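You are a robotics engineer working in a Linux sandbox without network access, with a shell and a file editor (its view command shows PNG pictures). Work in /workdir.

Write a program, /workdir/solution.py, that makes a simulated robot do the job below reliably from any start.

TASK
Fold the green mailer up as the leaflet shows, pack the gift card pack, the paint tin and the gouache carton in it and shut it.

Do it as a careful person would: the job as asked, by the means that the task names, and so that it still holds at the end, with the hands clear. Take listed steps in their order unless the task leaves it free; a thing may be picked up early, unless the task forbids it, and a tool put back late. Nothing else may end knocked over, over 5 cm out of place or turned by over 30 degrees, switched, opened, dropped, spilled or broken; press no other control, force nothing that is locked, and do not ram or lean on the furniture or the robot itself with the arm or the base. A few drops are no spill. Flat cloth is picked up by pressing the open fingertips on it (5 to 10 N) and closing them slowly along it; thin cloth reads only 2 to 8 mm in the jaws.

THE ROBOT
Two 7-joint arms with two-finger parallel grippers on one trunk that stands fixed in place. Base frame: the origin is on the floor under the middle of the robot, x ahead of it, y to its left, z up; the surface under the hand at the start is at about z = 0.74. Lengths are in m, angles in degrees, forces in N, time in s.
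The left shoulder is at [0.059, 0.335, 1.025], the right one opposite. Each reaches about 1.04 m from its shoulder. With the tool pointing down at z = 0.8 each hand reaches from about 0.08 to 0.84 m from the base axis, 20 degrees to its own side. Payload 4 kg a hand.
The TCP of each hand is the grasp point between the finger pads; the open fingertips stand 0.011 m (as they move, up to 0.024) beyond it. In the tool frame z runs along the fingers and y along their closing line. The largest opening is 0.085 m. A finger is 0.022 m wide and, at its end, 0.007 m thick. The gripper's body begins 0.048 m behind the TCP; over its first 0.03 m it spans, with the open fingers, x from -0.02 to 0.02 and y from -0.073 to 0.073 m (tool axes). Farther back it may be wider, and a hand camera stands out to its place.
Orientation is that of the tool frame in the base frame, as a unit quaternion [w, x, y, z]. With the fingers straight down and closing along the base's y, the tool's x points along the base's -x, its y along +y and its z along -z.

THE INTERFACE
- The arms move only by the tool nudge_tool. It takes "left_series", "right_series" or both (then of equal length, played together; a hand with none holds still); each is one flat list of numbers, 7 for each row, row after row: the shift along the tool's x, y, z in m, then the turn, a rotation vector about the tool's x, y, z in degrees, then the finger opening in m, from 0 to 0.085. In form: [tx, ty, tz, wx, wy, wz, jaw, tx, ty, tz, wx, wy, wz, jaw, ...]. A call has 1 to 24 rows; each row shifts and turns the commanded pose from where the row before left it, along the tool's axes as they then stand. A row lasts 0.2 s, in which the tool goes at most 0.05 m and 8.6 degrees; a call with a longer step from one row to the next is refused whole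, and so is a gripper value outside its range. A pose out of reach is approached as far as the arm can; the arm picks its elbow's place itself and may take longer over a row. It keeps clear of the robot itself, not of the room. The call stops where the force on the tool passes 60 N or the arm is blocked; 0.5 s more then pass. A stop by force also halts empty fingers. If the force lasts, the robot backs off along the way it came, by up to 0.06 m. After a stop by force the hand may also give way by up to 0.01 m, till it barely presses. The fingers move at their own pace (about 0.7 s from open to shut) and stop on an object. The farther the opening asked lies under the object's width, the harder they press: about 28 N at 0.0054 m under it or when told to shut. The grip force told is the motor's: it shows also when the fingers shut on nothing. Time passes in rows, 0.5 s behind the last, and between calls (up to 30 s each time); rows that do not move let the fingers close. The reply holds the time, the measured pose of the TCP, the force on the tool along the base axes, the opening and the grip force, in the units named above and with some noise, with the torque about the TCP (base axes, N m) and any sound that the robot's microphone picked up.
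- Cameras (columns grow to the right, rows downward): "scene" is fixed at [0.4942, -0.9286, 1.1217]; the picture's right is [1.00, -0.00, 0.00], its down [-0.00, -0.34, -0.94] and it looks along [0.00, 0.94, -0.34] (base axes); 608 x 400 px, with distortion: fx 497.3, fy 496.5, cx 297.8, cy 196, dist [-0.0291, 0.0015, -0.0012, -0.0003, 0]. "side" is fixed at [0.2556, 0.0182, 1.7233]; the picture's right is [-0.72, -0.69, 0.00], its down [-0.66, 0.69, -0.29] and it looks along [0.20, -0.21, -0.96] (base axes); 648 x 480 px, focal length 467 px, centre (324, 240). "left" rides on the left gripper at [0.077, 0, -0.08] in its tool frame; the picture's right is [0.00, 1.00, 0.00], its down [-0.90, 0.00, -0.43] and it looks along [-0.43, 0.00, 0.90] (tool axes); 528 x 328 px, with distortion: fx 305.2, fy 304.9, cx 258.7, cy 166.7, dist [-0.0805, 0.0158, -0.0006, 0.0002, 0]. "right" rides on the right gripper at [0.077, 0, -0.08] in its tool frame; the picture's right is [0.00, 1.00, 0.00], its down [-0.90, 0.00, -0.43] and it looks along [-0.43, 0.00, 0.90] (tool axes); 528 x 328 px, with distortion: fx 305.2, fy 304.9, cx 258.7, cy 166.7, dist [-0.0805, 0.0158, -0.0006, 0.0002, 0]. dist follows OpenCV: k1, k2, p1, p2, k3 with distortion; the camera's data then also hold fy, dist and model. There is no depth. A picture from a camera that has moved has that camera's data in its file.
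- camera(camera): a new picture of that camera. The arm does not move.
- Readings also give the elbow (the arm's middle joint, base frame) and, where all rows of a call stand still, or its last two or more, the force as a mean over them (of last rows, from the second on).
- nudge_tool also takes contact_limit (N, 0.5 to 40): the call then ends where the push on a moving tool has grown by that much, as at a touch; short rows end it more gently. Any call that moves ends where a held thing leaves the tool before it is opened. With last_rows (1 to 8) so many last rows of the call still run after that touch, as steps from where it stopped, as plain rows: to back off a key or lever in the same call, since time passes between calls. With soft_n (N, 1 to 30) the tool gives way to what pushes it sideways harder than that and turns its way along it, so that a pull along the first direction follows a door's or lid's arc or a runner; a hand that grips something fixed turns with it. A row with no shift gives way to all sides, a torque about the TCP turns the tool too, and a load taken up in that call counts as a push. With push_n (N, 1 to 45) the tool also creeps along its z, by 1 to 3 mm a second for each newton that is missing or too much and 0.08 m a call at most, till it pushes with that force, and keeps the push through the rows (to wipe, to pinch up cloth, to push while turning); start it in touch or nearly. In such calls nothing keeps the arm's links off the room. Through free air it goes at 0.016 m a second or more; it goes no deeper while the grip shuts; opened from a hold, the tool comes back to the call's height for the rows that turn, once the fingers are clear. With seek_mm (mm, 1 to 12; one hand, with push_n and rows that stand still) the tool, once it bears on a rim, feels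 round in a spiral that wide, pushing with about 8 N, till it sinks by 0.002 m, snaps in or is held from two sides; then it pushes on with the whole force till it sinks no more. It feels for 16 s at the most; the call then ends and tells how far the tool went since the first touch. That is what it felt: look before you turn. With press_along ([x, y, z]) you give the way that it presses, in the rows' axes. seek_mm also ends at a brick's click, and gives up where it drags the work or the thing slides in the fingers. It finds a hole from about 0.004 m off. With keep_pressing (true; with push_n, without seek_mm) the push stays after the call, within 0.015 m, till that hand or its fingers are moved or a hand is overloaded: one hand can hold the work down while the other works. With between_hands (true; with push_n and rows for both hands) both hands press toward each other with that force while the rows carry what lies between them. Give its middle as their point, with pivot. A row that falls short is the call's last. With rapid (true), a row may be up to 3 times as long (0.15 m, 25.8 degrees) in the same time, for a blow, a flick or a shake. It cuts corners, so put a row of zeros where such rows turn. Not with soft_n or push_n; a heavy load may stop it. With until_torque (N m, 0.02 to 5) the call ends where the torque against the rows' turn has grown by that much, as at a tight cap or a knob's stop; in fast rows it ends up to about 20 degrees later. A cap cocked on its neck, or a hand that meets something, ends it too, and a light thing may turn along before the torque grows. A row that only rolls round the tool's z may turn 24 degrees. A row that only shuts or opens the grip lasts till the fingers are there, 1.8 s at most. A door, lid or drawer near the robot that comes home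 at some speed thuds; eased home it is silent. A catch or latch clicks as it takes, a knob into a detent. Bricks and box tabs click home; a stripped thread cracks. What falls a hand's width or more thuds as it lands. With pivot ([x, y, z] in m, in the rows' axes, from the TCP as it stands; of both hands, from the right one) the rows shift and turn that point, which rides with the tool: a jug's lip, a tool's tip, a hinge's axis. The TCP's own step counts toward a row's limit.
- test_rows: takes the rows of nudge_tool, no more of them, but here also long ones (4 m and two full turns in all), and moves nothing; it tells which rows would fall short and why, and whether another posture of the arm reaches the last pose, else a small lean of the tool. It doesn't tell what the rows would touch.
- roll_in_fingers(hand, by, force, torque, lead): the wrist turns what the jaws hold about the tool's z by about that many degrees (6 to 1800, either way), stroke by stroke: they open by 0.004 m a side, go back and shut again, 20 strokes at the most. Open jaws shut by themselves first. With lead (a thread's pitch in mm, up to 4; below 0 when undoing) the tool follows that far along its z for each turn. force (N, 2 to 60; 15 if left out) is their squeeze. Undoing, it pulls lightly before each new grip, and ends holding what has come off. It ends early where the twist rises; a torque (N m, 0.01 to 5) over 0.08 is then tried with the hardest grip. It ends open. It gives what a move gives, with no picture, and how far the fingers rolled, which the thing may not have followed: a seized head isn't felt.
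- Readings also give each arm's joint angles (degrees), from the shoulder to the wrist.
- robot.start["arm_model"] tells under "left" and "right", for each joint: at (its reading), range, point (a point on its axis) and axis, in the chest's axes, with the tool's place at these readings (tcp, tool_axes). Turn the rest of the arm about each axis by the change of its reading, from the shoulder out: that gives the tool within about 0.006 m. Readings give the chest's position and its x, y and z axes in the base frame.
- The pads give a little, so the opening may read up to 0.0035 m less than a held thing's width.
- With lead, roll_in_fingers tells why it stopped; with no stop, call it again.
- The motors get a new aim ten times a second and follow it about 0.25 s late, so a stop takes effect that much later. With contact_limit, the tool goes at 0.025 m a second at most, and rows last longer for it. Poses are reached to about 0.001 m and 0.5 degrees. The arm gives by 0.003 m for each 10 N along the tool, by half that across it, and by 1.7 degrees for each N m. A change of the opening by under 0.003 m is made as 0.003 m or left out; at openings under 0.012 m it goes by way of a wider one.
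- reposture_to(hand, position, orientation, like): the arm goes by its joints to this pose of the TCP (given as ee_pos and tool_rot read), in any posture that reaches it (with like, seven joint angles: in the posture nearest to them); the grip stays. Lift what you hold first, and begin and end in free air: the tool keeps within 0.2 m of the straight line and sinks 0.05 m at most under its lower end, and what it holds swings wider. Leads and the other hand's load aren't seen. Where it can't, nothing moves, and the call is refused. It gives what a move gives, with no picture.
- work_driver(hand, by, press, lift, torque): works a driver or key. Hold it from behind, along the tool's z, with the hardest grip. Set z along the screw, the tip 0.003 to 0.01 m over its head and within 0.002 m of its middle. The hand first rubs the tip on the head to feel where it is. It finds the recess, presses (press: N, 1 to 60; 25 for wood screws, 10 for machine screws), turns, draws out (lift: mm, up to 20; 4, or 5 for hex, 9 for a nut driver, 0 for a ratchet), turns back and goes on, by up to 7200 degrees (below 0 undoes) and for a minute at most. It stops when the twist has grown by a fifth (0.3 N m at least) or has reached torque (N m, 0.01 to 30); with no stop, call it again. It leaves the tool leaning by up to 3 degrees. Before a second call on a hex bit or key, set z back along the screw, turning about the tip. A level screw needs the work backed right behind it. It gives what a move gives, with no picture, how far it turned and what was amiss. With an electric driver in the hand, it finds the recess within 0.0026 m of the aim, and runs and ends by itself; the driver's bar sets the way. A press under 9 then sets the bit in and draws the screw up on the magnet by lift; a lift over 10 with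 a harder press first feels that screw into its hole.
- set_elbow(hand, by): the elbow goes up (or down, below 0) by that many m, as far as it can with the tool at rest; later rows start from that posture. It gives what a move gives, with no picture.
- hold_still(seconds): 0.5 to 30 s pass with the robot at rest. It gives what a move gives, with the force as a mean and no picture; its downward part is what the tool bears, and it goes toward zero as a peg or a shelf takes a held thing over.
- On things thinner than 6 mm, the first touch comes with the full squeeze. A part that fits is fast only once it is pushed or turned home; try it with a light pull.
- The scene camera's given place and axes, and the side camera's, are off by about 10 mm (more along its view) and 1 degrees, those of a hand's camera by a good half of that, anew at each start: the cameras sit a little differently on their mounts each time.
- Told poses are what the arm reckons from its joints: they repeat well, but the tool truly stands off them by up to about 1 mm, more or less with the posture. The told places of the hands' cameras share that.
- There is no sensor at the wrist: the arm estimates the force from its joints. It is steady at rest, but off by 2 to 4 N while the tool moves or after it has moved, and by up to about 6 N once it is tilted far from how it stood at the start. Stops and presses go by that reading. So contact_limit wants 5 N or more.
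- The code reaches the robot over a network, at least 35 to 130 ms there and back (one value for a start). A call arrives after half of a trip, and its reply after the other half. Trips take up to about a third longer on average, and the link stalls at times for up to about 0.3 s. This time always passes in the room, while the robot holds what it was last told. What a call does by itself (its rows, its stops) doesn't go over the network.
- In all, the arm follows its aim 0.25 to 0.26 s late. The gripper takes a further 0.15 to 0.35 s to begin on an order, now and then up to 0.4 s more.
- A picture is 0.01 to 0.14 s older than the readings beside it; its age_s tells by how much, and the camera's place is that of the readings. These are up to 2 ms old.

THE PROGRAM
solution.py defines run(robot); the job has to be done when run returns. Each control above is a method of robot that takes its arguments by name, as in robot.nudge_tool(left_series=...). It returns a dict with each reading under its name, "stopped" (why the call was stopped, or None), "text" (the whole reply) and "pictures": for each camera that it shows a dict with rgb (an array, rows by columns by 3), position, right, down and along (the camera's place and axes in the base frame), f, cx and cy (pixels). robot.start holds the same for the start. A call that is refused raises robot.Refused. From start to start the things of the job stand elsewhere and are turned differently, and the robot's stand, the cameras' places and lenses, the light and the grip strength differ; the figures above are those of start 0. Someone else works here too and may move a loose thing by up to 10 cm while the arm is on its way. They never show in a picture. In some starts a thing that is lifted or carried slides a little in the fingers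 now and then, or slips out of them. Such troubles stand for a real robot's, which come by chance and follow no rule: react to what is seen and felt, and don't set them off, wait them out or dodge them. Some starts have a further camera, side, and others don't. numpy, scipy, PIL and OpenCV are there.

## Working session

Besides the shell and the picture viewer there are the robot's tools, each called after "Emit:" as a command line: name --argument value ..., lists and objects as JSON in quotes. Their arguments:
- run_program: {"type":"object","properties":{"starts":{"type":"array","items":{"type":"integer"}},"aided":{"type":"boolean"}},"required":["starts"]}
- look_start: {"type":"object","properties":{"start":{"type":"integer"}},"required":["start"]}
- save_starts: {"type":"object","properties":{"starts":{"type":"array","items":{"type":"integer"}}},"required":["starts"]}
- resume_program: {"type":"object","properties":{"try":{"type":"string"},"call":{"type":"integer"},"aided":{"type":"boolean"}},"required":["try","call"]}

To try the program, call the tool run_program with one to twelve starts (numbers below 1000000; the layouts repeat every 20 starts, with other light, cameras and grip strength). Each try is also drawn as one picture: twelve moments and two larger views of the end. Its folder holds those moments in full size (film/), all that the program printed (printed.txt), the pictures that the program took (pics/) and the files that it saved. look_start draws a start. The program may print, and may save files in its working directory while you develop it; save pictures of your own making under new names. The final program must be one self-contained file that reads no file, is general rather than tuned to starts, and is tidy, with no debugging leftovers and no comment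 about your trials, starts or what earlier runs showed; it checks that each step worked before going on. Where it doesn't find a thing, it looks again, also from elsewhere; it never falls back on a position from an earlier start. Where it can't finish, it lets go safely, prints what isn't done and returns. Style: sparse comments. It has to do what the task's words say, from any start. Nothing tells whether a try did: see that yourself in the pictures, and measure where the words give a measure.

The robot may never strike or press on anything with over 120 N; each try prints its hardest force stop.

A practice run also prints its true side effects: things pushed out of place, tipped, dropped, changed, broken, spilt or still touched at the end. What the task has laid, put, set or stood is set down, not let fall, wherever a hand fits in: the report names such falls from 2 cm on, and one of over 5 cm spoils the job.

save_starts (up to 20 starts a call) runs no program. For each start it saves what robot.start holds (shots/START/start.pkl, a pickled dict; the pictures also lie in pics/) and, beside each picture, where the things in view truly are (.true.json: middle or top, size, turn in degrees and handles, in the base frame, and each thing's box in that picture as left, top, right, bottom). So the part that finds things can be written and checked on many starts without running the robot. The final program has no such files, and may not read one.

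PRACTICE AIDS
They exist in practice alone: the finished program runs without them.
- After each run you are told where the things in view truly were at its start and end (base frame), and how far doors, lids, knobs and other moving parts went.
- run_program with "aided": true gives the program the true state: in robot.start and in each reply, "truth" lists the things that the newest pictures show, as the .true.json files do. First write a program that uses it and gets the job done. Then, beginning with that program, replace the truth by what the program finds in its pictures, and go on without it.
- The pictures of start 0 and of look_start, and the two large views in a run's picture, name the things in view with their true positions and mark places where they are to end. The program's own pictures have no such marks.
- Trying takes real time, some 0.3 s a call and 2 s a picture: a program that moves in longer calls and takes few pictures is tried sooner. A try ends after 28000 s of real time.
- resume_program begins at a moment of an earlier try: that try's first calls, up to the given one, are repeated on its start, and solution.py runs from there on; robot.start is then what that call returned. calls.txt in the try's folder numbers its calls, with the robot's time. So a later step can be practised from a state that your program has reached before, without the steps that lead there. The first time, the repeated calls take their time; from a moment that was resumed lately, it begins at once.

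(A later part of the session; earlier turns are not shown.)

```bash
cd /workdir && cat src/c.py && sed -n 1,290p src/d.py
```

```text
# ---------------------------------------------------------------- moving

class Rig:
    """Moves the hands through absolute poses. Hands in `steady` are kept on their last aim meanwhile."""

    def __init__(self, robot):
        self.robot, self.last = robot, robot.start
        self.cmd = {h: self.pose(h) for h in HANDS}
        self.aim, self.rest, self.steady, self.clicks = dict(self.cmd), {}, set(), 0
        self.mounts = {h: np.zeros(6) for h in HANDS}

    def pose(self, hand):
        w, *xyz = self.last[hand + '_tool_rot']
        return Pose(np.array(self.last[hand + '_ee_pos'], float), Rotation.from_quat([*xyz, w]).as_matrix(),
                    float(np.clip(self.last[hand + '_grip_width'], 0, 0.085)))

    def opening(self, hand):
        return self.last[hand + '_grip_width'] * 1000

    def force(self, hand):
        return np.array(self.last[hand + '_contact_force'], float)

    def look(self, *hands):
        return [Shot(self.robot.camera(camera=h)['pictures'][h], self.mounts[h]) for h in hands]

    def posture(self, hand, pose, joints):
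        *xyz, w = Rotation.from_matrix(pose.R).as_quat().tolist()
        self.last = self.robot.reposture_to(hand=hand, position=pose.p.tolist(), orientation=[w, *xyz], like=joints)
        self.cmd[hand] = self.aim[hand] = self.pose(hand)

    def turning(self, hand, a, b):
        """The size of the turn from a to b and its course; large ones go the way round that the wrist allows."""
        v = tovec(a.R.T @ b.R)
        if np.linalg.norm(v) < 50:
            return np.linalg.norm(v), lambda t: a.R @ fromvec(v * t)
        (az0, lean0), (az1, lean1) = azimuth_and_lean(a.R), azimuth_and_lean(b.R)
        wrist = self.last[hand + '_joint angles'][6]
        az0 = wrap(az0, 140 - wrist if hand == 'left' else wrist - 155)
        az1 = wrap(az1, 140 if hand == 'left' else -170)
        size = abs(az1 - az0) + np.linalg.norm(lean1 - lean0)
        return size, lambda t: fromvec(lean0 + (lean1 - lean0) * t) @ down(az0 + (az1 - az0) * t)

    def rows(self, ways, step, turn):
        rows, now = [], {h: self.cmd[h] for h in ways}
        for i in range(max(map(len, ways.values()))):
            goal = {h: way[min(i, len(way) - 1)] for h, way in ways.items()}
            turns = {h: self.turning(h, now[h], goal[h]) for h in ways}
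            n = max(np.ceil(max(np.linalg.norm(goal[h].p - now[h].p) * 1000 / step, turns[h][0] / turn, 1)) for h in ways)
            rows += [{h: Pose(now[h].p + (goal[h].p - now[h].p) * t, turns[h][1](t), goal[h].jaw) for h in ways}
                     for t in np.arange(1, n + 1) / n]
            now = goal
        return rows

    def series(self, hand, poses):
        """The poses as steps. The robot rounds these, so `cmd` follows the rounded ones."""
        numbers = []
        for b in poses:
            a = self.cmd[hand]
            shift, turn = np.round((b.p - a.p) @ a.R, 4), np.round(tovec(a.R.T @ b.R), 1)
            self.cmd[hand] = Pose(a.p + a.R @ shift, a.R @ fromvec(turn), b.jaw)
            numbers += [*shift.tolist(), *turn.tolist(), float(b.jaw)]
        return numbers

    def go(self, step=40, turn=8, touch=None, **ways):
        """Plays the ways given by hand, at `step` mm a row. Returns why it stopped short, or None."""
        ways = {**{h: [self.aim[h]] for h in self.steady}, **{h: w if isinstance(w, list) else [w] for h, w in ways.items()}}
        self.aim.update({h: way[-1] for h, way in ways.items()})
        rows = self.rows(ways, step, turn)
        while rows:
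            series = {h + '_series': self.series(h, [row[h] for row in rows[:24]]) for h in ways}
            self.last = self.robot.nudge_tool(**series, **({'contact_limit': touch} if touch else {}))
            self.clicks += self.last['text'].count('click')
            why = self.last['stopped'] or ('out of reach' if 'out of reach' in self.last['text'] else None)
            if why:
                i = np.argmin([sum(np.linalg.norm(row[h].p - self.pose(h).p) for h in ways) for row in rows[:24]])
                self.cmd.update({h: self.pose(h)._replace(jaw=rows[i][h].jaw) for h in ways})
                self.rest = {h: [row[h] for row in rows[i:]] for h in ways}
                return why
            rows = rows[24:]
        return None

    def move(self, step=40, turn=8, **ways):
        """As go, but all the way: a panel that slides out from between the fingers is no reason to stop."""
        for _ in range(5):
            why = self.go(step, turn, **ways)
            if not why:
                return
            if 'left the tool' not in why:
                break
            ways = self.rest
        raise Trouble('a move fell short: ' + why)

    def wait(self, hand, seconds):
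        self.move(**{hand: [self.aim[hand]] * max(1, int((seconds - 0.5) / 0.2))})


# ---------------------------------------------------------------- the job

HOME = (0.42, -0.21, -90)


def hands(B):
    """The hand on the frame's +u side, and the other one."""
    return HANDS[::-B.side]


def touching(B, p, normal, az, lean, toward):
    """Shut fingertips laid against a panel whose middle plane goes through p."""
    R, n = B.tool(p, az, lean, toward).R, B.R @ normal
    return B.tool(p + normal * (HINGE + 10 * abs(R[:, 0] @ n) + 5 * abs(R[:, 1] @ n)), az, lean, toward)


def front_grip(B, wall=90, tilt=0):
    """The left hand's hold on the front wall, that wall at an angle and the base tilted up about its back crease."""
    pose = B.turn(B.tool((-62, -54, HINGE + 36), 0), (0, -54, HINGE), X, 90 - wall)
    return B.turn(pose, (0, 54, HINGE), X, -tilt)


def side_chain(outer, inner, s):
    """The point s mm along the inner side wall, and that wall's outward normal, at the two walls' angles."""
    way = [np.array([cosd(a), 0, sind(a)]) for a in (outer, (outer + inner) / 2, inner)]
    return np.array([88, 0, HINGE]) + 63.3 * way[0] + 6.7 * way[1] + s * way[2], np.cross(Y, way[2])


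class Job:
    def __init__(self, robot):
        self.rig = Rig(robot)
        self.B = self.edge = self.clutter = None

    # -- finding things

    def survey(self):
        """Finds the blank, the table's edge and the goods, and calibrates the hand cameras on the blank."""
        g = self.rig
        g.posture('left', upright(0.45, 0.22, 1.08, 180), [-10, 26, -38, 84, 16, 76, 151])
        g.posture('right', upright(0.45, -0.26, 1.08, 180), [-34, 35, -77, 85, 34, 86, 138])
        views = [((0.42, 0.05, 180), (0.44, -0.26, 180)), ((0.42, 0.05, -90), (0.42, -0.33, -90)),
                 ((0.42, 0.20, 90), (0.42, -0.04, 90))]
        for z in (1.10, 1.13, 1.16):
            shots = []
            for view in views:
                g.move(**{h: [upright(x, y, z, az)] * 3 for h, (x, y, az) in zip(HANDS, view)})
                shots += g.look(*HANDS)
            views.reverse()
            for mount in g.mounts.values():
                mount[:] = 0
            rough = search(shots[1::2], Frame(0.45, -0.15, 0), BLANK, 200, 180)
            self.B, share = fit(shots, rough, BLANK, list(g.mounts.values()))
            self.edge = table_edge(shots)
            if share > 0.75 and self.edge:
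                self.clutter = clutter(shots, self.B, self.edge)
                return
        raise Trouble("the blank or the table's edge is not to be seen")

    def sight(self, model, eyes, least):
        """Where the mailer is seen, also when it has been moved; None if the pictures don't show it."""
        shots = self.rig.look(*eyes)
        B, share = fit(shots, self.B, model)
        if share < least:
            B, share = fit(shots, search(shots, self.B, model, 120, 48), model)
        return B if share >= least else None

    def unmoved(self, model, eyes, least, mm, degrees):
        B, share = fit(self.rig.look(*eyes), self.B, model)
        return share >= least and B.near(self.B, mm, degrees)

    def sight_blank(self):
        F = Frame(*self.B.o[:2], -90)
        for z in (150, 200, 260):
            self.rig.move(left=[F.tool((-115, 0, z), 125, jaw=85)] * 3, right=[F.tool((115, 0, z), 55, jaw=85)] * 3)
            B = self.sight(BLANK, HANDS, 0.6)
            if B:
                return B
        raise Trouble('the blank is not to be seen')

    # -- front and back wall

    def slide_route(self, goal):
        """The way to slide the blank to the goal that keeps it farthest from the other things and the trunk."""
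        B = self.B

        def cost(way):
            crowding = sum(np.sum(np.clip(25 - gap_to_blank(F, self.clutter), 0, None) ** 2) for F in way)
            overhang = sum(max(0, 190 - 1000 * F.point(BLANK[0])[:, 0].min()) ** 2 for F in way)
            return crowding + 10 * overhang + 30 * len(way)

        vias = [Frame(x, y, yaw) for x in (B.o[0], goal.o[0] + 0.05) for y in (B.o[1], goal.o[1] - 0.02)
                for yaw in (B.yaw, goal.yaw)]
        return min([B.way_to(goal)] + [B.way_to(via) + via.way_to(goal) for via in vias], key=cost)

    def slide_to_edge(self):
        """Slides the blank under two fingertips till its front wall overhangs the table."""
        g, goal = self.rig, Frame(self.edge + 0.101, -0.23, -90)

        def tips(F, z):
            half = wrap(goal.yaw - B.yaw) / 2
            v = np.clip(2 * half, -40, 40)
            return {'left': F.tool((-120, -v, z - 2), 100 + half, 14, 185 + half),
                    'right': F.tool((120, v, z), 70 + half, 15, 70 + half)}

        for _ in range(6):
            B = self.B = self.sight_blank()
            if 1000 * abs(B.o[0] - goal.o[0]) + abs(wrap(B.yaw - goal.yaw)) < 5 and B.near(goal, 20, 3):
                return
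            g.move(**tips(B, 90))
            if not self.unmoved(BLANK, HANDS, 0.4, 12, 5):
                continue
            g.move(**tips(B, 15))
            g.move(step=5, **tips(B, 0))
            way = self.slide_route(Frame(*(goal.o + 0.1 * (goal.o - B.o))[:2], goal.yaw + 0.1 * wrap(goal.yaw - B.yaw)))
            g.move(step=12, **{h: [tips(F, 0)[h] for F in way] for h in HANDS})
            g.move(**tips(way[-1], 50))
            self.B = goal
        raise Trouble("the blank would not slide to the table's edge")

    def raise_front(self):
        """Hooks the overhanging front wall up with one finger and pinches it."""
        g = self.rig

        def hook(angle, gap, dip=11, jaw=70):
            p = (-62, -54 - 63 * cosd(angle) - gap, HINGE + 63 * sind(angle))
            return B.tool(p, 0, 15, -90, jaw, (0, jaw / 2, -dip))

        for _ in range(3):
            self.slide_to_edge()
            B = self.B
            g.move(left=drawn(hook(0, 5), 80), right=B.tool((-20, 60, 70), 135, 35, 45))
            g.move(left=drawn(hook(0, 5), 20), right=B.tool((-55, 42, 20), 135, 35, 45))
            if not self.unmoved(BLANK, HANDS, 0.3, 5, 3):
                g.move(**{h: moved(g.aim[h], Z * 100) for h in HANDS})
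                continue
            g.move(step=6, left=hook(0, 5), right=B.tool((-55, 42, -1), 135, 35, 45))
            g.steady = {'right'}
            g.move(step=2, left=hook(0, -3))
            g.move(step=4, left=[hook(*w) for w in ((8, -3), (20, -2.5), (35, -2), (50, -1.5), (75, -1.5))])
            g.move(step=4, left=[hook(75, -1.5, 25, jaw) for jaw in (70, 40, 14)])
            g.move(left=front_grip(B, 75))
            g.steady = {'left'}
            g.move(right=drawn(g.cmd['right'], 100))
            if self.holds('left'):
                return
            self.let_go('left')
        raise Trouble('the front wall could not be picked up')

    def holds(self, hand, low=1.5, high=5):
        return low < self.rig.opening(hand) < high

    def let_go(self, hand):
        g = self.rig
        g.steady.discard(hand)
        g.move(**{hand: [jawed(g.aim[hand], 24)] * 2})
        g.move(**{hand: drawn(g.aim[hand], 70)})

    def carry(self, hand, x, y, yaw, **others):
        g, B, goal = self.rig, self.B, Frame(x, y, yaw)
        way = [B.carry(g.aim[hand], F) for F in B.way_to(goal)]
        g.move(**{hand: [moved(pose, Z * 0.5) for pose in way] + way[-1:]}, **others)
        self.B = goal
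        if not self.holds(hand, high=12):
            raise Trouble('the mailer slipped out of the fingers')

    def bend_back(self):
        """Pins the lid and swings the base up, which starts the back wall's crease."""
        g, B = self.rig, self.B

        def pin(z, out=0):
            return B.tool((45 + out, 140 + out / 2, z), 120, 45, 30)

        swing = [(82, 5), (74, 10), (60, 20), (48, 32), (38, 45), (28, 58), (20, 70), (12, 82), (4, 93), (-4, 103)]
        g.move(left=front_grip(B), right=pin(100, 40))
        g.move(right=pin(15))
        g.move(step=5, right=pin(3))
        g.steady = set(HANDS)
        g.move(left=[front_grip(B, *w) for w in swing])
        g.wait('left', 3)
        g.move(left=[front_grip(B, *w) for w in swing[:4:-1]])
        g.steady = {'left'}
        g.move(right=[pin(20, 10), pin(40, 60), B.tool((260, 150, 100), 100, 40, 10)])
        g.move(left=[front_grip(B, *w) for w in ((38, 45), (50, 32), (62, 20), (76, 10), (90, 0), (105, 0))])

    def raise_back(self):
        """Folds the back wall far over, so that it springs back to upright."""
        g = self.rig
        self.carry('left', min(self.B.o[0], 0.385), -0.22, -90)
        self.bend_back()
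        self.carry('left', 0.42, -0.15, -175, right=self.B.tool((300, 110, 150), 90, 40, 0))
        B = self.B

        def push(angle, lean, r=54):
            p = np.array([0, 54 + r * cosd(angle), HINGE + r * sind(angle)])
            return touching(B, p, np.array([0, sind(angle), -cosd(angle)]), 180, lean, 90)

        g.move(right=[B.tool((0, v, z), 180, 60, 90) for v, z in ((260, 60), (200, 40), (140, 40))])
        way = ((55, 60, 105), (70, 57, 105), (85, 52, 105), (100, 45, 95), (115, 38, 82), (128, 34, 72), (138, 32, 72), (148, 32, 72))
        g.move(step=8, turn=6, right=[push(a, lean) for a, lean, _ in way], left=[front_grip(B, w) for *_, w in way])
        for angle in (156, 164, 170, 175):
            g.move(step=4, right=[push(angle, 32, 52)] * 8)
        g.wait('right', 5)
        g.move(step=10, right=[push(*w) for w in ((155, 32), (135, 32), (120, 35), (100, 45), (80, 52), (60, 55))])
        g.move(right=B.tool((60, 280, 140), 180, 45, 90), left=front_grip(B))

    # -- side walls

    def fold_ear(self, B, end):
        """Sweeps the ear of the back (end = 1) or front (-1) wall inward, far enough for it to stay."""
        g, h = self.rig, hands(B)[0]

        def tip(angle, gap=0):
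            way, normal = np.array([[cosd(angle), -end * sind(angle), 0], [sind(angle), end * cosd(angle), 0]])
            return touching(B, np.array([85, end * 55, 10]) + 40 * way + gap * normal, normal, 90, 52, 0)

        first, behind = (-45, B.tool((98, 114, 10), 90, 52)) if end > 0 else (-5, tip(-5, 15))
        g.move(**{h: [drawn(behind, 70), behind]})
        g.move(step=10, **{h: [tip(a) for a in np.linspace(first, 155, 12)]})
        g.wait(h, 3)
        g.move(step=15, **{h: [tip(135, 1), tip(115, 2), tip(95, 4), drawn(tip(85, 8), 70)]})

    def roll_side(self, B, lifted):
        """Gets under the side wall while the other hand holds the mailer `lifted`, and rolls it over the ears."""
        g, (h, holder), v = self.rig, hands(B), -6
        level = g.aim[holder]

        def lead(outer, inner, s, lean, jaw=0):
            p, n = side_chain(outer, inner, s)
            return B.tool(p + v * Y + n * (HINGE + 3.5 * abs(sind(inner + lean))), 90, lean, 0, jaw, (0, -jaw / 2 - 3.5, 0))

        def fork(outer, inner, s, r):
            p, n = side_chain(outer, inner, s)
            p, q = p + n * HINGE, np.array([88, 0, HINGE]) + rot(Y, -outer) @ [r, 0, -HINGE]
            d = p - q
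            return B.tool((p + q) / 2 + v * Y, 90, np.degrees(np.arctan2(d[2], -d[0])), 0, np.linalg.norm(d))

        g.move(**{h: B.tool((250, v, 60), 90, 52)})
        g.move(step=15, **{holder: lifted, h: B.tool((240, v, 9), 90, 50)})
        g.move(step=10, **{h: [B.tool((206, v, 9), 90, 50), B.tool((198, v, 21), 90, 57)]})
        g.move(step=10, **{holder: level, h: B.tool((190, v, 36), 90, 58)})
        g.move(step=10, **{h: [lead(*w, 44, 58) for w in ((25, 41), (40, 58), (55, 77), (70, 100))]})
        g.move(step=5, **{h: lead(82, 122, 42, 56, 30)})
        for w in ((88, 142, 40, 50), (90, 162, 40, 47), (90, 185, 40, 43), (90, 205, 40, 40), (90, 222, 42, 35),
                  (90, 235, 48, 24), (90, 245, 52, 16)):
            g.move(step=4, turn=4, **{h: fork(*w)})
        self.lock_side(B, v)

    def lock_side(self, B, v):
        """Works the inner wall up to the outer one, drags its tabs down into their slots and presses the top flat."""
        g, h = self.rig, hands(B)[0]

        def astride(z, jaw):
            return B.tool((89.4, v, z), 90, jaw=jaw, at=(0, jaw / 2, 0))

        g.clicks = 0
        for z in (12, 10, 9, 9, 8, 8, 7, 7):
            width = g.opening(h)
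            g.move(step=3, **{h: [astride(z, width + 3)] * 2})
            g.move(step=2, **{h: [jawed(astride(z, max(width - 6, 9.4)), 0)] * 3})
            for z in (4, 0, -3, -6, -9):
                if g.opening(h) < 12 and g.clicks < 2:
                    g.move(step=2, **{h: jawed(astride(z, 9.4), 0)})
            if g.clicks >= 2:
                break
        else:
            raise Trouble("a side wall's tabs did not click home")
        g.move(**{h: [B.tool((84.6, v, 12), 90, jaw=26)] * 3 + [B.tool((84.6, v, 85), 90, jaw=26), B.tool((83, 0, 78), 90)]})
        for z in (62, 55, 51, 48):
            g.move(step=3, **{h: B.tool((83, 0, z), 90)})
            if g.force(h)[2] > 20:
                break
        g.move(**{h: B.tool((83, 0, 80), 90)})

    def right_side(self):
        g = self.rig
        self.carry('left', 0.42, -0.22, -90, right=Frame(0.42, -0.22, -90).tool((280, 0, 130), 90, 45))
        B = self.B
        self.fold_ear(B, 1)
        self.fold_ear(B, -1)
        self.roll_side(B, B.turn(front_grip(B, 75), (-219, 0, 0), Y, -8))
        g.move(step=15, right=[B.tool((84.6, 0, z), 90, jaw=30) for z in (80, 80, 34)])
        g.move(right=[B.tool((84.6, 0, 34), 90, jaw=14), jawed(B.tool((84.6, 0, 34), 90, jaw=9), 0)])
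        if not self.holds('right', 7, 12):
            raise Trouble('the right side wall is not shut')
        g.steady.add('right')
        self.let_go('left')

    def left_side(self):
        g = self.rig
        self.carry('right', 0.39, -0.345, -90)
```

```bash
cd /workdir && sed -n 290,560p src/d.py; cat src/debug.py; cat mk.py
```

```text
        self.carry('right', 0.39, -0.345, -90)
        M = self.B.mirrored(-1)
        self.fold_ear(M, 1)
        self.fold_ear(M, -1)
        self.roll_side(M, M.turn(g.aim['right'], (-88, 0, 0), Y, -11))
        g.move(left=moved(g.aim['left'], (0, 60, 60)))

    # -- the lid's wings and flap

    def pinch_front(self, B):
        g, h = self.rig, hands(B)[0]

        def at(z, jaw):
            return B.tool((62, -54, z), 90 - 90 * B.side, jaw=jaw)

        g.move(**{h: at(110, 30)})
        g.move(step=15, **{h: [at(75, 30), at(37, 30)]})
        g.move(**{h: [at(37, 14), at(37, 0)]})
        if not self.holds(h):
            raise Trouble('the front wall could not be gripped')
        g.steady.add(h)

    def swing_panel(self, hand, fork, jaw, top, rest):
        """Takes a panel loosely between the fingers, swings it to `top` and leaves it at `rest`."""
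        g = self.rig
        g.move(**{hand: [moved(drawn(fork(0, 70), 100), Z * 25), drawn(fork(0, 70), 65)]})
        g.move(step=15, **{hand: [fork(0, j) for j in (70, 30, 14)]})
        g.move(**{hand: fork(0, jaw)})
        g.move(**{hand: [fork(a, jaw) for a in np.linspace(0, top, 18)]})
        g.move(**{hand: [fork(a, jaw) for a in np.linspace(top, rest, 10)]})
        g.move(step=15, **{hand: [fork(rest, 20), drawn(fork(rest, 20), 70)]})

    def fold_wing(self, B):
        out, face = lid_way(-27), lid_way(63)

        def fork(angle, jaw):
            e = cosd(angle) * X + sind(angle) * face
            return B.along(LID_HINGE + 77 * X + 62 * out + 28 * e, cosd(20) * out + sind(20) * e, sind(20) * out - cosd(20) * e, jaw)

        self.swing_panel(hands(B)[0], fork, 7, 130, 65)

    def fold_flap(self, B):
        def fork(angle, jaw):
            e = lid_way(angle - 27)
            p = LID_HINGE + LID_LENGTH * lid_way(-27) + 40 * e + 20 * X
            return B.along(p, cosd(48) * e + sind(48) * X, cosd(48) * X - sind(48) * e, jaw)

        self.swing_panel(hands(B)[0], fork, 6, 108, 55)

    def crease_wing(self, B):
        """Squeezes the wing flat onto the lid, so that it springs back to square."""
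        g, h, out, face = self.rig, hands(B)[0], lid_way(-28), lid_way(62)

        def at(u, behind, jaw=38):
            p = LID_HINGE + (u + 4.6) * X + 52 * out + (jaw / 2 - behind) * face
            return B.along(p, cosd(25) * X + sind(25) * out, cosd(25) * out - sind(25) * X, jaw)

        g.move(**{h: B.tool((150, 70, 200), 90, 30, 20, 38)})
        g.move(**{h: [moved(at(140, 12), Z * 25), at(122, 12)]})
        g.move(step=6, **{h: [at(96, 12), at(78, 8), at(58, 5)]})
        g.move(step=5, **{h: [at(56, 3, 22), at(42, 3, 22)]})
        g.move(**{h: [at(42, 2, jaw) for jaw in (14, 9, 9)]})
        g.wait(h, 3)
        g.move(step=15, **{h: [at(42, 4, 22), at(50, 6, 36), at(100, 6, 36), at(130, 6, 36)]})
        g.move(**{h: B.tool((160, 30, 170), 90, 25, 0, 38)})

    def lid_parts(self):
        g = self.rig
        self.carry('right', *HOME, left=moved(g.aim['left'], (0, 90, 0)))
        self.pinch_front(self.B.mirrored(-1))
        self.let_go('right')
        self.fold_wing(self.B)
        self.crease_wing(self.B)
        self.let_go('left')
        g.move(left=self.B.mirrored(-1).tool((200, -20, 150), 90, 20))
        self.pinch_front(self.B)
        self.carry('right', 0.42, -0.11, -90, left=moved(g.aim['left'], (0, 110, 0)))
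        self.fold_wing(self.B.mirrored(-1))
        self.carry('right', 0.44, -0.22, -90)
        self.fold_flap(self.B.mirrored(-1))
        self.carry('right', 0.42, -0.32, -90)
        self.crease_wing(self.B.mirrored(-1))
        self.carry('right', *HOME, left=moved(g.aim['left'], (0, 110, 0)))
        self.let_go('right')

    # -- packing

    def watch(self, u=150, v=-45, z=175):
        self.rig.move(right=[self.B.tool((u, v, z), -20, 18, -10, 85)] * 2)

    def box_at_home(self):
        return self.unmoved(OPEN_BOX, ['right'], 0.35, 6, 4)

    def sight_box(self):
        for place in ((150, -45, 175), (190, -90, 240), (140, -120, 300)):
            self.watch(*place)
            B = self.sight(OPEN_BOX, ['right'], 0.45)
            if B:
                return B
        raise Trouble('the mailer is not to be seen')

    def bring_home(self):
        """Looks at the open mailer and, if it has been moved, carries it back."""
        for _ in range(3):
            self.watch()
            if self.box_at_home():
                return
            for _ in range(2):
                self.B = self.sight_box()
            self.pinch_front(self.B)
            self.carry('right', *HOME)
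            self.let_go('right')
        raise Trouble('the mailer does not stay in its place')

    def seek(self, item):
        """Looks over the table for the item, from one place after another."""
        g = self.rig
        for x, y, az in ((0.45, 0.15, -90), (0.42, 0.2, 180), (0.45, 0.3, 90), (0.42, 0, 180), (0.42, -0.1, -90)):
            g.move(left=moved(g.aim['left'], Z * max(0, 1050 - 1000 * g.aim['left'].p[2])))
            g.move(left=[upright(x, y, 1.05, az)] * 2)
            F, match = find_item(g.look('left')[0], item, (0.45, y), 230, 4)
            if match > 0.55:
                return F
        raise Trouble(f'the {item.name} is not to be seen')

    def pick(self, item):
        g, F = self.rig, None

        def at(z, extra):
            return jawed(F.tool((0, 0, z), 0, jaw=item.width), item.width + extra)

        for _ in range(6):
            F = F or self.seek(item)
            for z in (110, 40):
                g.move(left=at(z, 24))
                before = F
                F, match = find_item(g.look('left')[0], item, F.o, 120, 4)
                if match < 0.5 or np.linalg.norm(F.o - before.o) > 0.015:
                    break
            else:
                g.move(left=at(32, 24))
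                if not g.go(step=5, touch=8, left=at(9, 24)):
                    g.go(left=[at(9, extra) for extra in (4, -4, -4)])
                    if self.grips(item):
                        return F
                g.move(left=[jawed(g.cmd['left'], item.width + 24)] * 2)
            g.move(left=drawn(g.cmd['left'], 50))
            F = F if match >= 0.5 else None
        raise Trouble(f'the {item.name} could not be picked up')

    def grips(self, item):
        return abs(self.rig.opening('left') - item.width) < 2.6

    def put_in(self, item, floor):
        """Takes the gripped item over the front wall and sets it down; False if it is lost on the way."""
        g, parked = self.rig, drawn(self.rig.cmd['left'], 35)

        def at(u, v, z, extra=-4):
            return jawed(self.B.tool((u, v, z + 5), item.azimuth, jaw=item.width), item.width + extra)

        def bring(*way, **how):
            g.go(left=list(way), **how)
            return self.grips(item)

        way = [at(-190, -55, 45), at(-170, -55, 82), at(-40, -55, 82), at(0, -30, 82), at(0, item.v, 80)]
        for _ in range(3):
            if not (bring(parked) and bring(way[0])):
                return False
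            if self.box_at_home():
                if not bring(*way[1:]):
                    return False
                if self.box_at_home():
                    break
                bring(*way[::-1])
            bring(parked)
            self.bring_home()
        else:
            raise Trouble('the mailer does not stay in its place')
        if not (bring(at(0, item.v, floor + 10), step=15, touch=15) and bring(at(0, item.v, floor - 3), step=2, touch=7)):
            return False
        g.move(left=[jawed(g.cmd['left'], item.width + 7)] * 3)
        return True

    def pack(self, item, floor):
        g = self.rig

        def at(u, v, z):
            return self.B.tool((u, v, z), item.azimuth, jaw=item.width + 7)

        for _ in range(4):
            self.pick(item)
            set_down = self.put_in(item, floor)
            g.move(left=moved(g.cmd['left'], Z * max(0, 90 - self.B.local(g.cmd['left'].p)[2])))
            g.move(left=[at(0, -30, 105)] * 2)
            F, match = find_item(g.look('left')[0], item, self.B.o, 60, floor)
            g.move(left=[at(-40, -55, 105), at(-190, -55, 105)])
            if set_down or match > 0.5 and (np.abs(self.B.local(F.o)[:2]) < (55, 32)).all():
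                return
        raise Trouble(f'the {item.name} could not be packed')

    def pack_all(self):
        floor = THICK
        self.bring_home()
        for item in GOODS:
            self.pack(item, floor)
            floor += item.tall

    # -- shutting

    def shut(self):
        """One finger braces the left wall; the other hand leads the flap in and presses the lid down."""
        g = self.rig
        self.bring_home()
        B, M, jaw = self.B, self.B.mirrored(-1), 45

        def brace(z):
            return M.tool((86.5, -10, z), 90, 38, 0, 20, (0, -10, 0))

        def lead(lid, flap, r, lean, gap=0):
            n, y = lid_way(lid + flap - 90), lid_way(90 - lean)
            p = LID_HINGE + LID_LENGTH * lid_way(lid) + r * lid_way(lid + flap)
            return B.tool(p + n * (HINGE + gap + 3.5 * abs(n @ y)) - y * (3.5 + jaw / 2), 0, lean, 90, jaw)

        def press(lid, lean, jaw=62, gap=0):
            p = LID_HINGE + 63 * lid_way(lid) + lid_way(lid - 90) * (HINGE + gap - 3) + lid_way(90 - lean) * jaw / 2
            return B.tool(p, 0, lean, 90, jaw)

        g.move(left=[moved(drawn(brace(85), 60), Z * 10), brace(72)])
        g.move(step=3, left=brace(58))
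        g.steady = {'left'}
        g.move(right=B.tool((150, 70, 235), 0, 10, 30, jaw))
        g.move(right=[moved(lead(-27, 52, 36, 15, 20), Z * 45), lead(-27, 52, 36, 15, 14)])
        g.move(step=6, right=[lead(*w) for w in ((-27, 52, 36, 15), (-12, 58, 36, 10), (3, 64, 36, 5), (15, 71, 36, 1),
                                                  (25, 80, 36, -2), (35, 91, 36, -5))])
        for w in ((45, 105, 36, -6), (52, 117, 36, -8), (58, 115, 36, -13), (64, 110, 32, -15), (70, 105, 25, -11), (75, 101, 18, -7)):
            g.move(step=6, right=lead(*w))
        g.move(step=4, right=[press(76, -7, 52), press(78, -6)])
        for w in ((85, -2), (90, 0), (94, 0)):
            g.move(step=4, right=press(*w))
        g.wait('right', 3)
        g.move(step=8, right=press(90, 0, gap=50))
        g.steady = set()
        g.move(left=drawn(g.aim['left'], 100))
        self.watch()
        if not self.sight(SHUT_BOX, ['right'], 0.7):
            raise Trouble('the lid is not shut')

    def withdraw(self):
        g = self.rig
        g.steady = set()
        for h in HANDS:
            pose = jawed(g.pose(h), min(85, g.opening(h) + 16))
            g.go(**{h: [pose] * 3})
            g.go(step=15, **{h: drawn(pose, 80)})


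def run(robot):
    job = Job(robot)
    steps = [('find the blank', job.survey), ('raise the front wall', job.raise_front), ('raise the back wall', job.raise_back),
             ('roll the right side', job.right_side), ('roll the left side', job.left_side),
             ("fold the lid's wings and flap", job.lid_parts), ('pack the goods', job.pack_all), ('shut the lid', job.shut)]
    for i, (_, step) in enumerate(steps):
        try:
            step()
        except (Trouble, robot.Refused) as why:
            print(f'Stopped, as {why}. Not done:', '; '.join(name for name, _ in steps[i:]))
            job.withdraw()
            return
    print('The mailer is folded, packed and shut.')


# ======== development trace (not part of the final program)
import sys as _sys, re as _re, pickle as _pickle, copy as _copy
np.set_printoptions(suppress=True, linewidth=200)
RESUME = None
class _D:
    job = None; T = {}; fresh = {}; n = 0; log = {}; dry = False; tol = 4
def _p(o, loud=False):
    o = _re.sub(r'\[ ', '[', _re.sub(' +', ' ', o))
    if _D.dry or loud: print(o)
    if not _D.dry:
        with open('trace.txt', 'a') as f: f.write(o + '\n')
def _where():
    f = _sys._getframe(1); out = []
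    while f:
        if isinstance(f.f_locals.get('self'), Job) and not f.f_code.co_name.startswith(('_', '<', 'unmoved', 'box_at', 'watch')) and f.f_code.co_name != 'bring': out.append(f'{f.f_code.co_name}:{f.f_lineno}')
        f = f.f_back
    return out[0] if out else ''
def _truth():
    m = _D.T.get('green mailer'); B = _D.job.B
    if not m or B is None: return ''
    e = B.local(np.array(m['centre']))
    o = f"| box {e[0]:.0f},{e[1]:.0f},{wrap(m['yaw']-B.yaw):.0f}" + (f" tilt {m['tilt']}" if m.get('tilt') else '') + ' '
    return o + ' '.join(''.join(w[0] for w in k.split()) + f"={t['now']:.0f}" for k, t in sorted(_D.fresh.items()) if 'now' in t and abs(t['now']) > 1.5 and not (abs(t['now']-90) < _D.tol and ('wall' in k or 'ear' in k)))
def _goods():
    B = _D.job.B
    return ' '.join(f"{it.name[:4]} {np.round(B.local(np.array(t['centre']))).astype(int)} {wrap(t['yaw']-B.yaw):.0f} {t.get('tilt')}" for it in GOODS for t in [_D.T.get(it.name)] if t)
class _Spy:
    def __init__(s, robot): s.r = robot; s.start = robot.start; s.Refused = robot.Refused; s.take(robot.start); _D.dry = type(robot).__name__ == 'Fake'
    def take(s, r):
        if r.get('truth'):
            _D.fresh = {t['name'].replace('green mailer ', ''): t for t in r['truth']}; _D.T.update(_D.fresh)
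        return r
    def __getattr__(s, k):
        def call(**kw):
            _D.n += 1; r = s.take(getattr(s.r, k)(**kw))
            if k == 'nudge_tool':
                notes = [l[:150] for l in r['text'].split('\n') if not _re.match(r'(left_|right_|time|chest|stops so far|(left|right) joints allow)', l) and 'as was asked' not in l]
                if notes: _p(f'   NOTE {_D.n} {notes}')
            return r
        return call
def _keep():
    j = _D.job; g = j.rig
    if _D.dry: return
    st = dict(cmd={h: (p.tolist(), R.tolist(), float(w)) for h, (p, R, w) in g.cmd.items()}, aim={h: (p.tolist(), R.tolist(), float(w)) for h, (p, R, w) in g.aim.items()},
              steady=list(g.steady), mounts={h: m.tolist() for h, m in g.mounts.items()}, B=j.B and [float(x) for x in (*j.B.o[:2], j.B.yaw)], edge=j.edge and float(j.edge))
    _D.log[round(g.last['time'], 1)] = dict(state=st, start={**{k: v for k, v in g.last.items() if k != 'pictures'}, 'truth': list(_D.T.values()), 'pictures': {}})
    if _D.n % 10 == 0 or _D.n < 0: _dump()
def _dump():
    if not _D.dry: _pickle.dump(_D.log, open('log.pkl', 'wb'))
_go = Rig.go
def _spy_go(self, *a, **kw):
    r = _go(self, *a, **kw); B = _D.job.B or Frame(0, 0, 0)
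    o = f"[{_D.n}] t={self.last['time']:.1f} {_where()}"
    for h in HANDS:
        if h in kw or h in self.steady:
            p, R, w = self.pose(h); F = self.force(h) @ B.R; e = (p - self.aim[h].p) @ B.R * 1000
            o += f" | {h[0]}" + (f" {np.round(B.local(p + R[:, 2] * tip_reach(w))).astype(int)}" if h in kw else '') + (f" e={np.round(e).astype(int)}" if np.abs(e).max() > 2.5 else '') + (f" F={np.round(F).astype(int)}" if np.abs(F).max() > 4.5 else '') + f" w={w*1000:.1f}"
    if self.last['left_elbow'][1] > 0.42: o += f" ELBOW {self.last['left_elbow'][1]:.2f}"
    _p(o + ' ' + (_goods() if 'pick' in o or 'put_in' in o or 'pack' in o else _truth())); _keep()
    return r
Rig.go = _spy_go
_fit = fit
def fit(shots, B, model, mounts=()):
    F, q = _fit(shots, B, model, mounts); m = _D.T.get('green mailer')
    _p(f"   FIT {_where()} share {q:.2f} shift {np.round(B.local(F.o)[:2], 1)} {wrap(F.yaw-B.yaw):.1f}" + (f" truth-fit {np.round(F.local(np.array(m['centre']))[:2], 1)} {wrap(m['yaw']-F.yaw):.1f}" if m else '') + (f" {np.round(mounts, 1).tolist()}" if len(mounts) else ''))
    return F, q
_find = find_item
def find_item(shot, item, around, span, floor):
    F, q = _find(shot, item, around, span, floor); t = _D.T.get(item.name)
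    _p(f"   ITEM {_where()} {item.name} match {q:.2f} at {np.round(F.o[:2], 3)} {F.yaw}" + (f" truth-fit {np.round(F.local(np.array(t['centre'])), 1)} {wrap(2*(t['yaw']-F.yaw))/2:.0f} tilt {t.get('tilt')}" if t else ''))
    return F, q
_init = Job.__init__
def _spy_init(self, robot):
    _init(self, robot); _D.job = self; g = self.rig
    if RESUME:
        for k in ('cmd', 'aim'):
            for h, (p, R, w) in RESUME[k].items(): getattr(g, k)[h] = Pose(np.array(p), np.array(R), w)
        g.steady = set(RESUME['steady']); self.edge = RESUME['edge']; self.B = Frame(*RESUME['B']); self.clutter = np.array([[0.9, 0.9, TABLE]])
        for h in HANDS: g.mounts[h][:] = RESUME['mounts'][h]
Job.__init__ = _spy_init
SKIP = ()
for _k in SKIP: setattr(Job, _k, lambda self: None)
#EXTRA
_run = run
def run(robot):
    try: _run(_Spy(robot))
    finally:
        _dump()
        if _D.job.B is not None: _p('END ' + _truth() + ' ' + _goods(), True)
#!/usr/bin/env python3
"""mk.py final | mk.py dbg [-x extra.py] [-r rundir time first_step]"""
import sys,pickle,glob,os
a=sys.argv[1:]
src=''.join(open(f'src/{k}.py').read() for k in 'abcd')
if a[0]!='final':
    dbg=open('src/debug.py').read()
    if '-x' in a: dbg=dbg.replace('#EXTRA',open(a[a.index('-x')+1]).read())
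    if '-r' in a:
        run,t,first=a[a.index('-r')+1:][:3]; d=glob.glob(f'runs/*{run}')[0]; t=float(t)
        calls=[l.split() for l in open(d+'/calls.txt')]
        c=min([c for c in calls if c[3]=='nudge_tool'],key=lambda c:abs(float(c[1])-t)); print('try',os.path.basename(d),'call',c[0],c[1])
        L=pickle.load(open(d+'/log.pkl','rb')); k=min(L,key=lambda k:abs(k-float(c[1]))); assert abs(k-float(c[1]))<0.5,k
        import re
        names=re.findall(r'job\.(\w+)\)',src[src.index('def run('):src.index('for i, (_, step)')])
        dbg=dbg.replace('RESUME = None','RESUME = '+repr(L[k]['state'])).replace('SKIP = ()','SKIP = '+repr(names[:names.index(first)]))
        pickle.dump(L[k]['start'],open('v/resume.pkl','wb'))
    src+=dbg
open('solution.py','w').write(src)
```

```bash
cd /workdir && ./mk.py dbg
```

```text
(no output)
```

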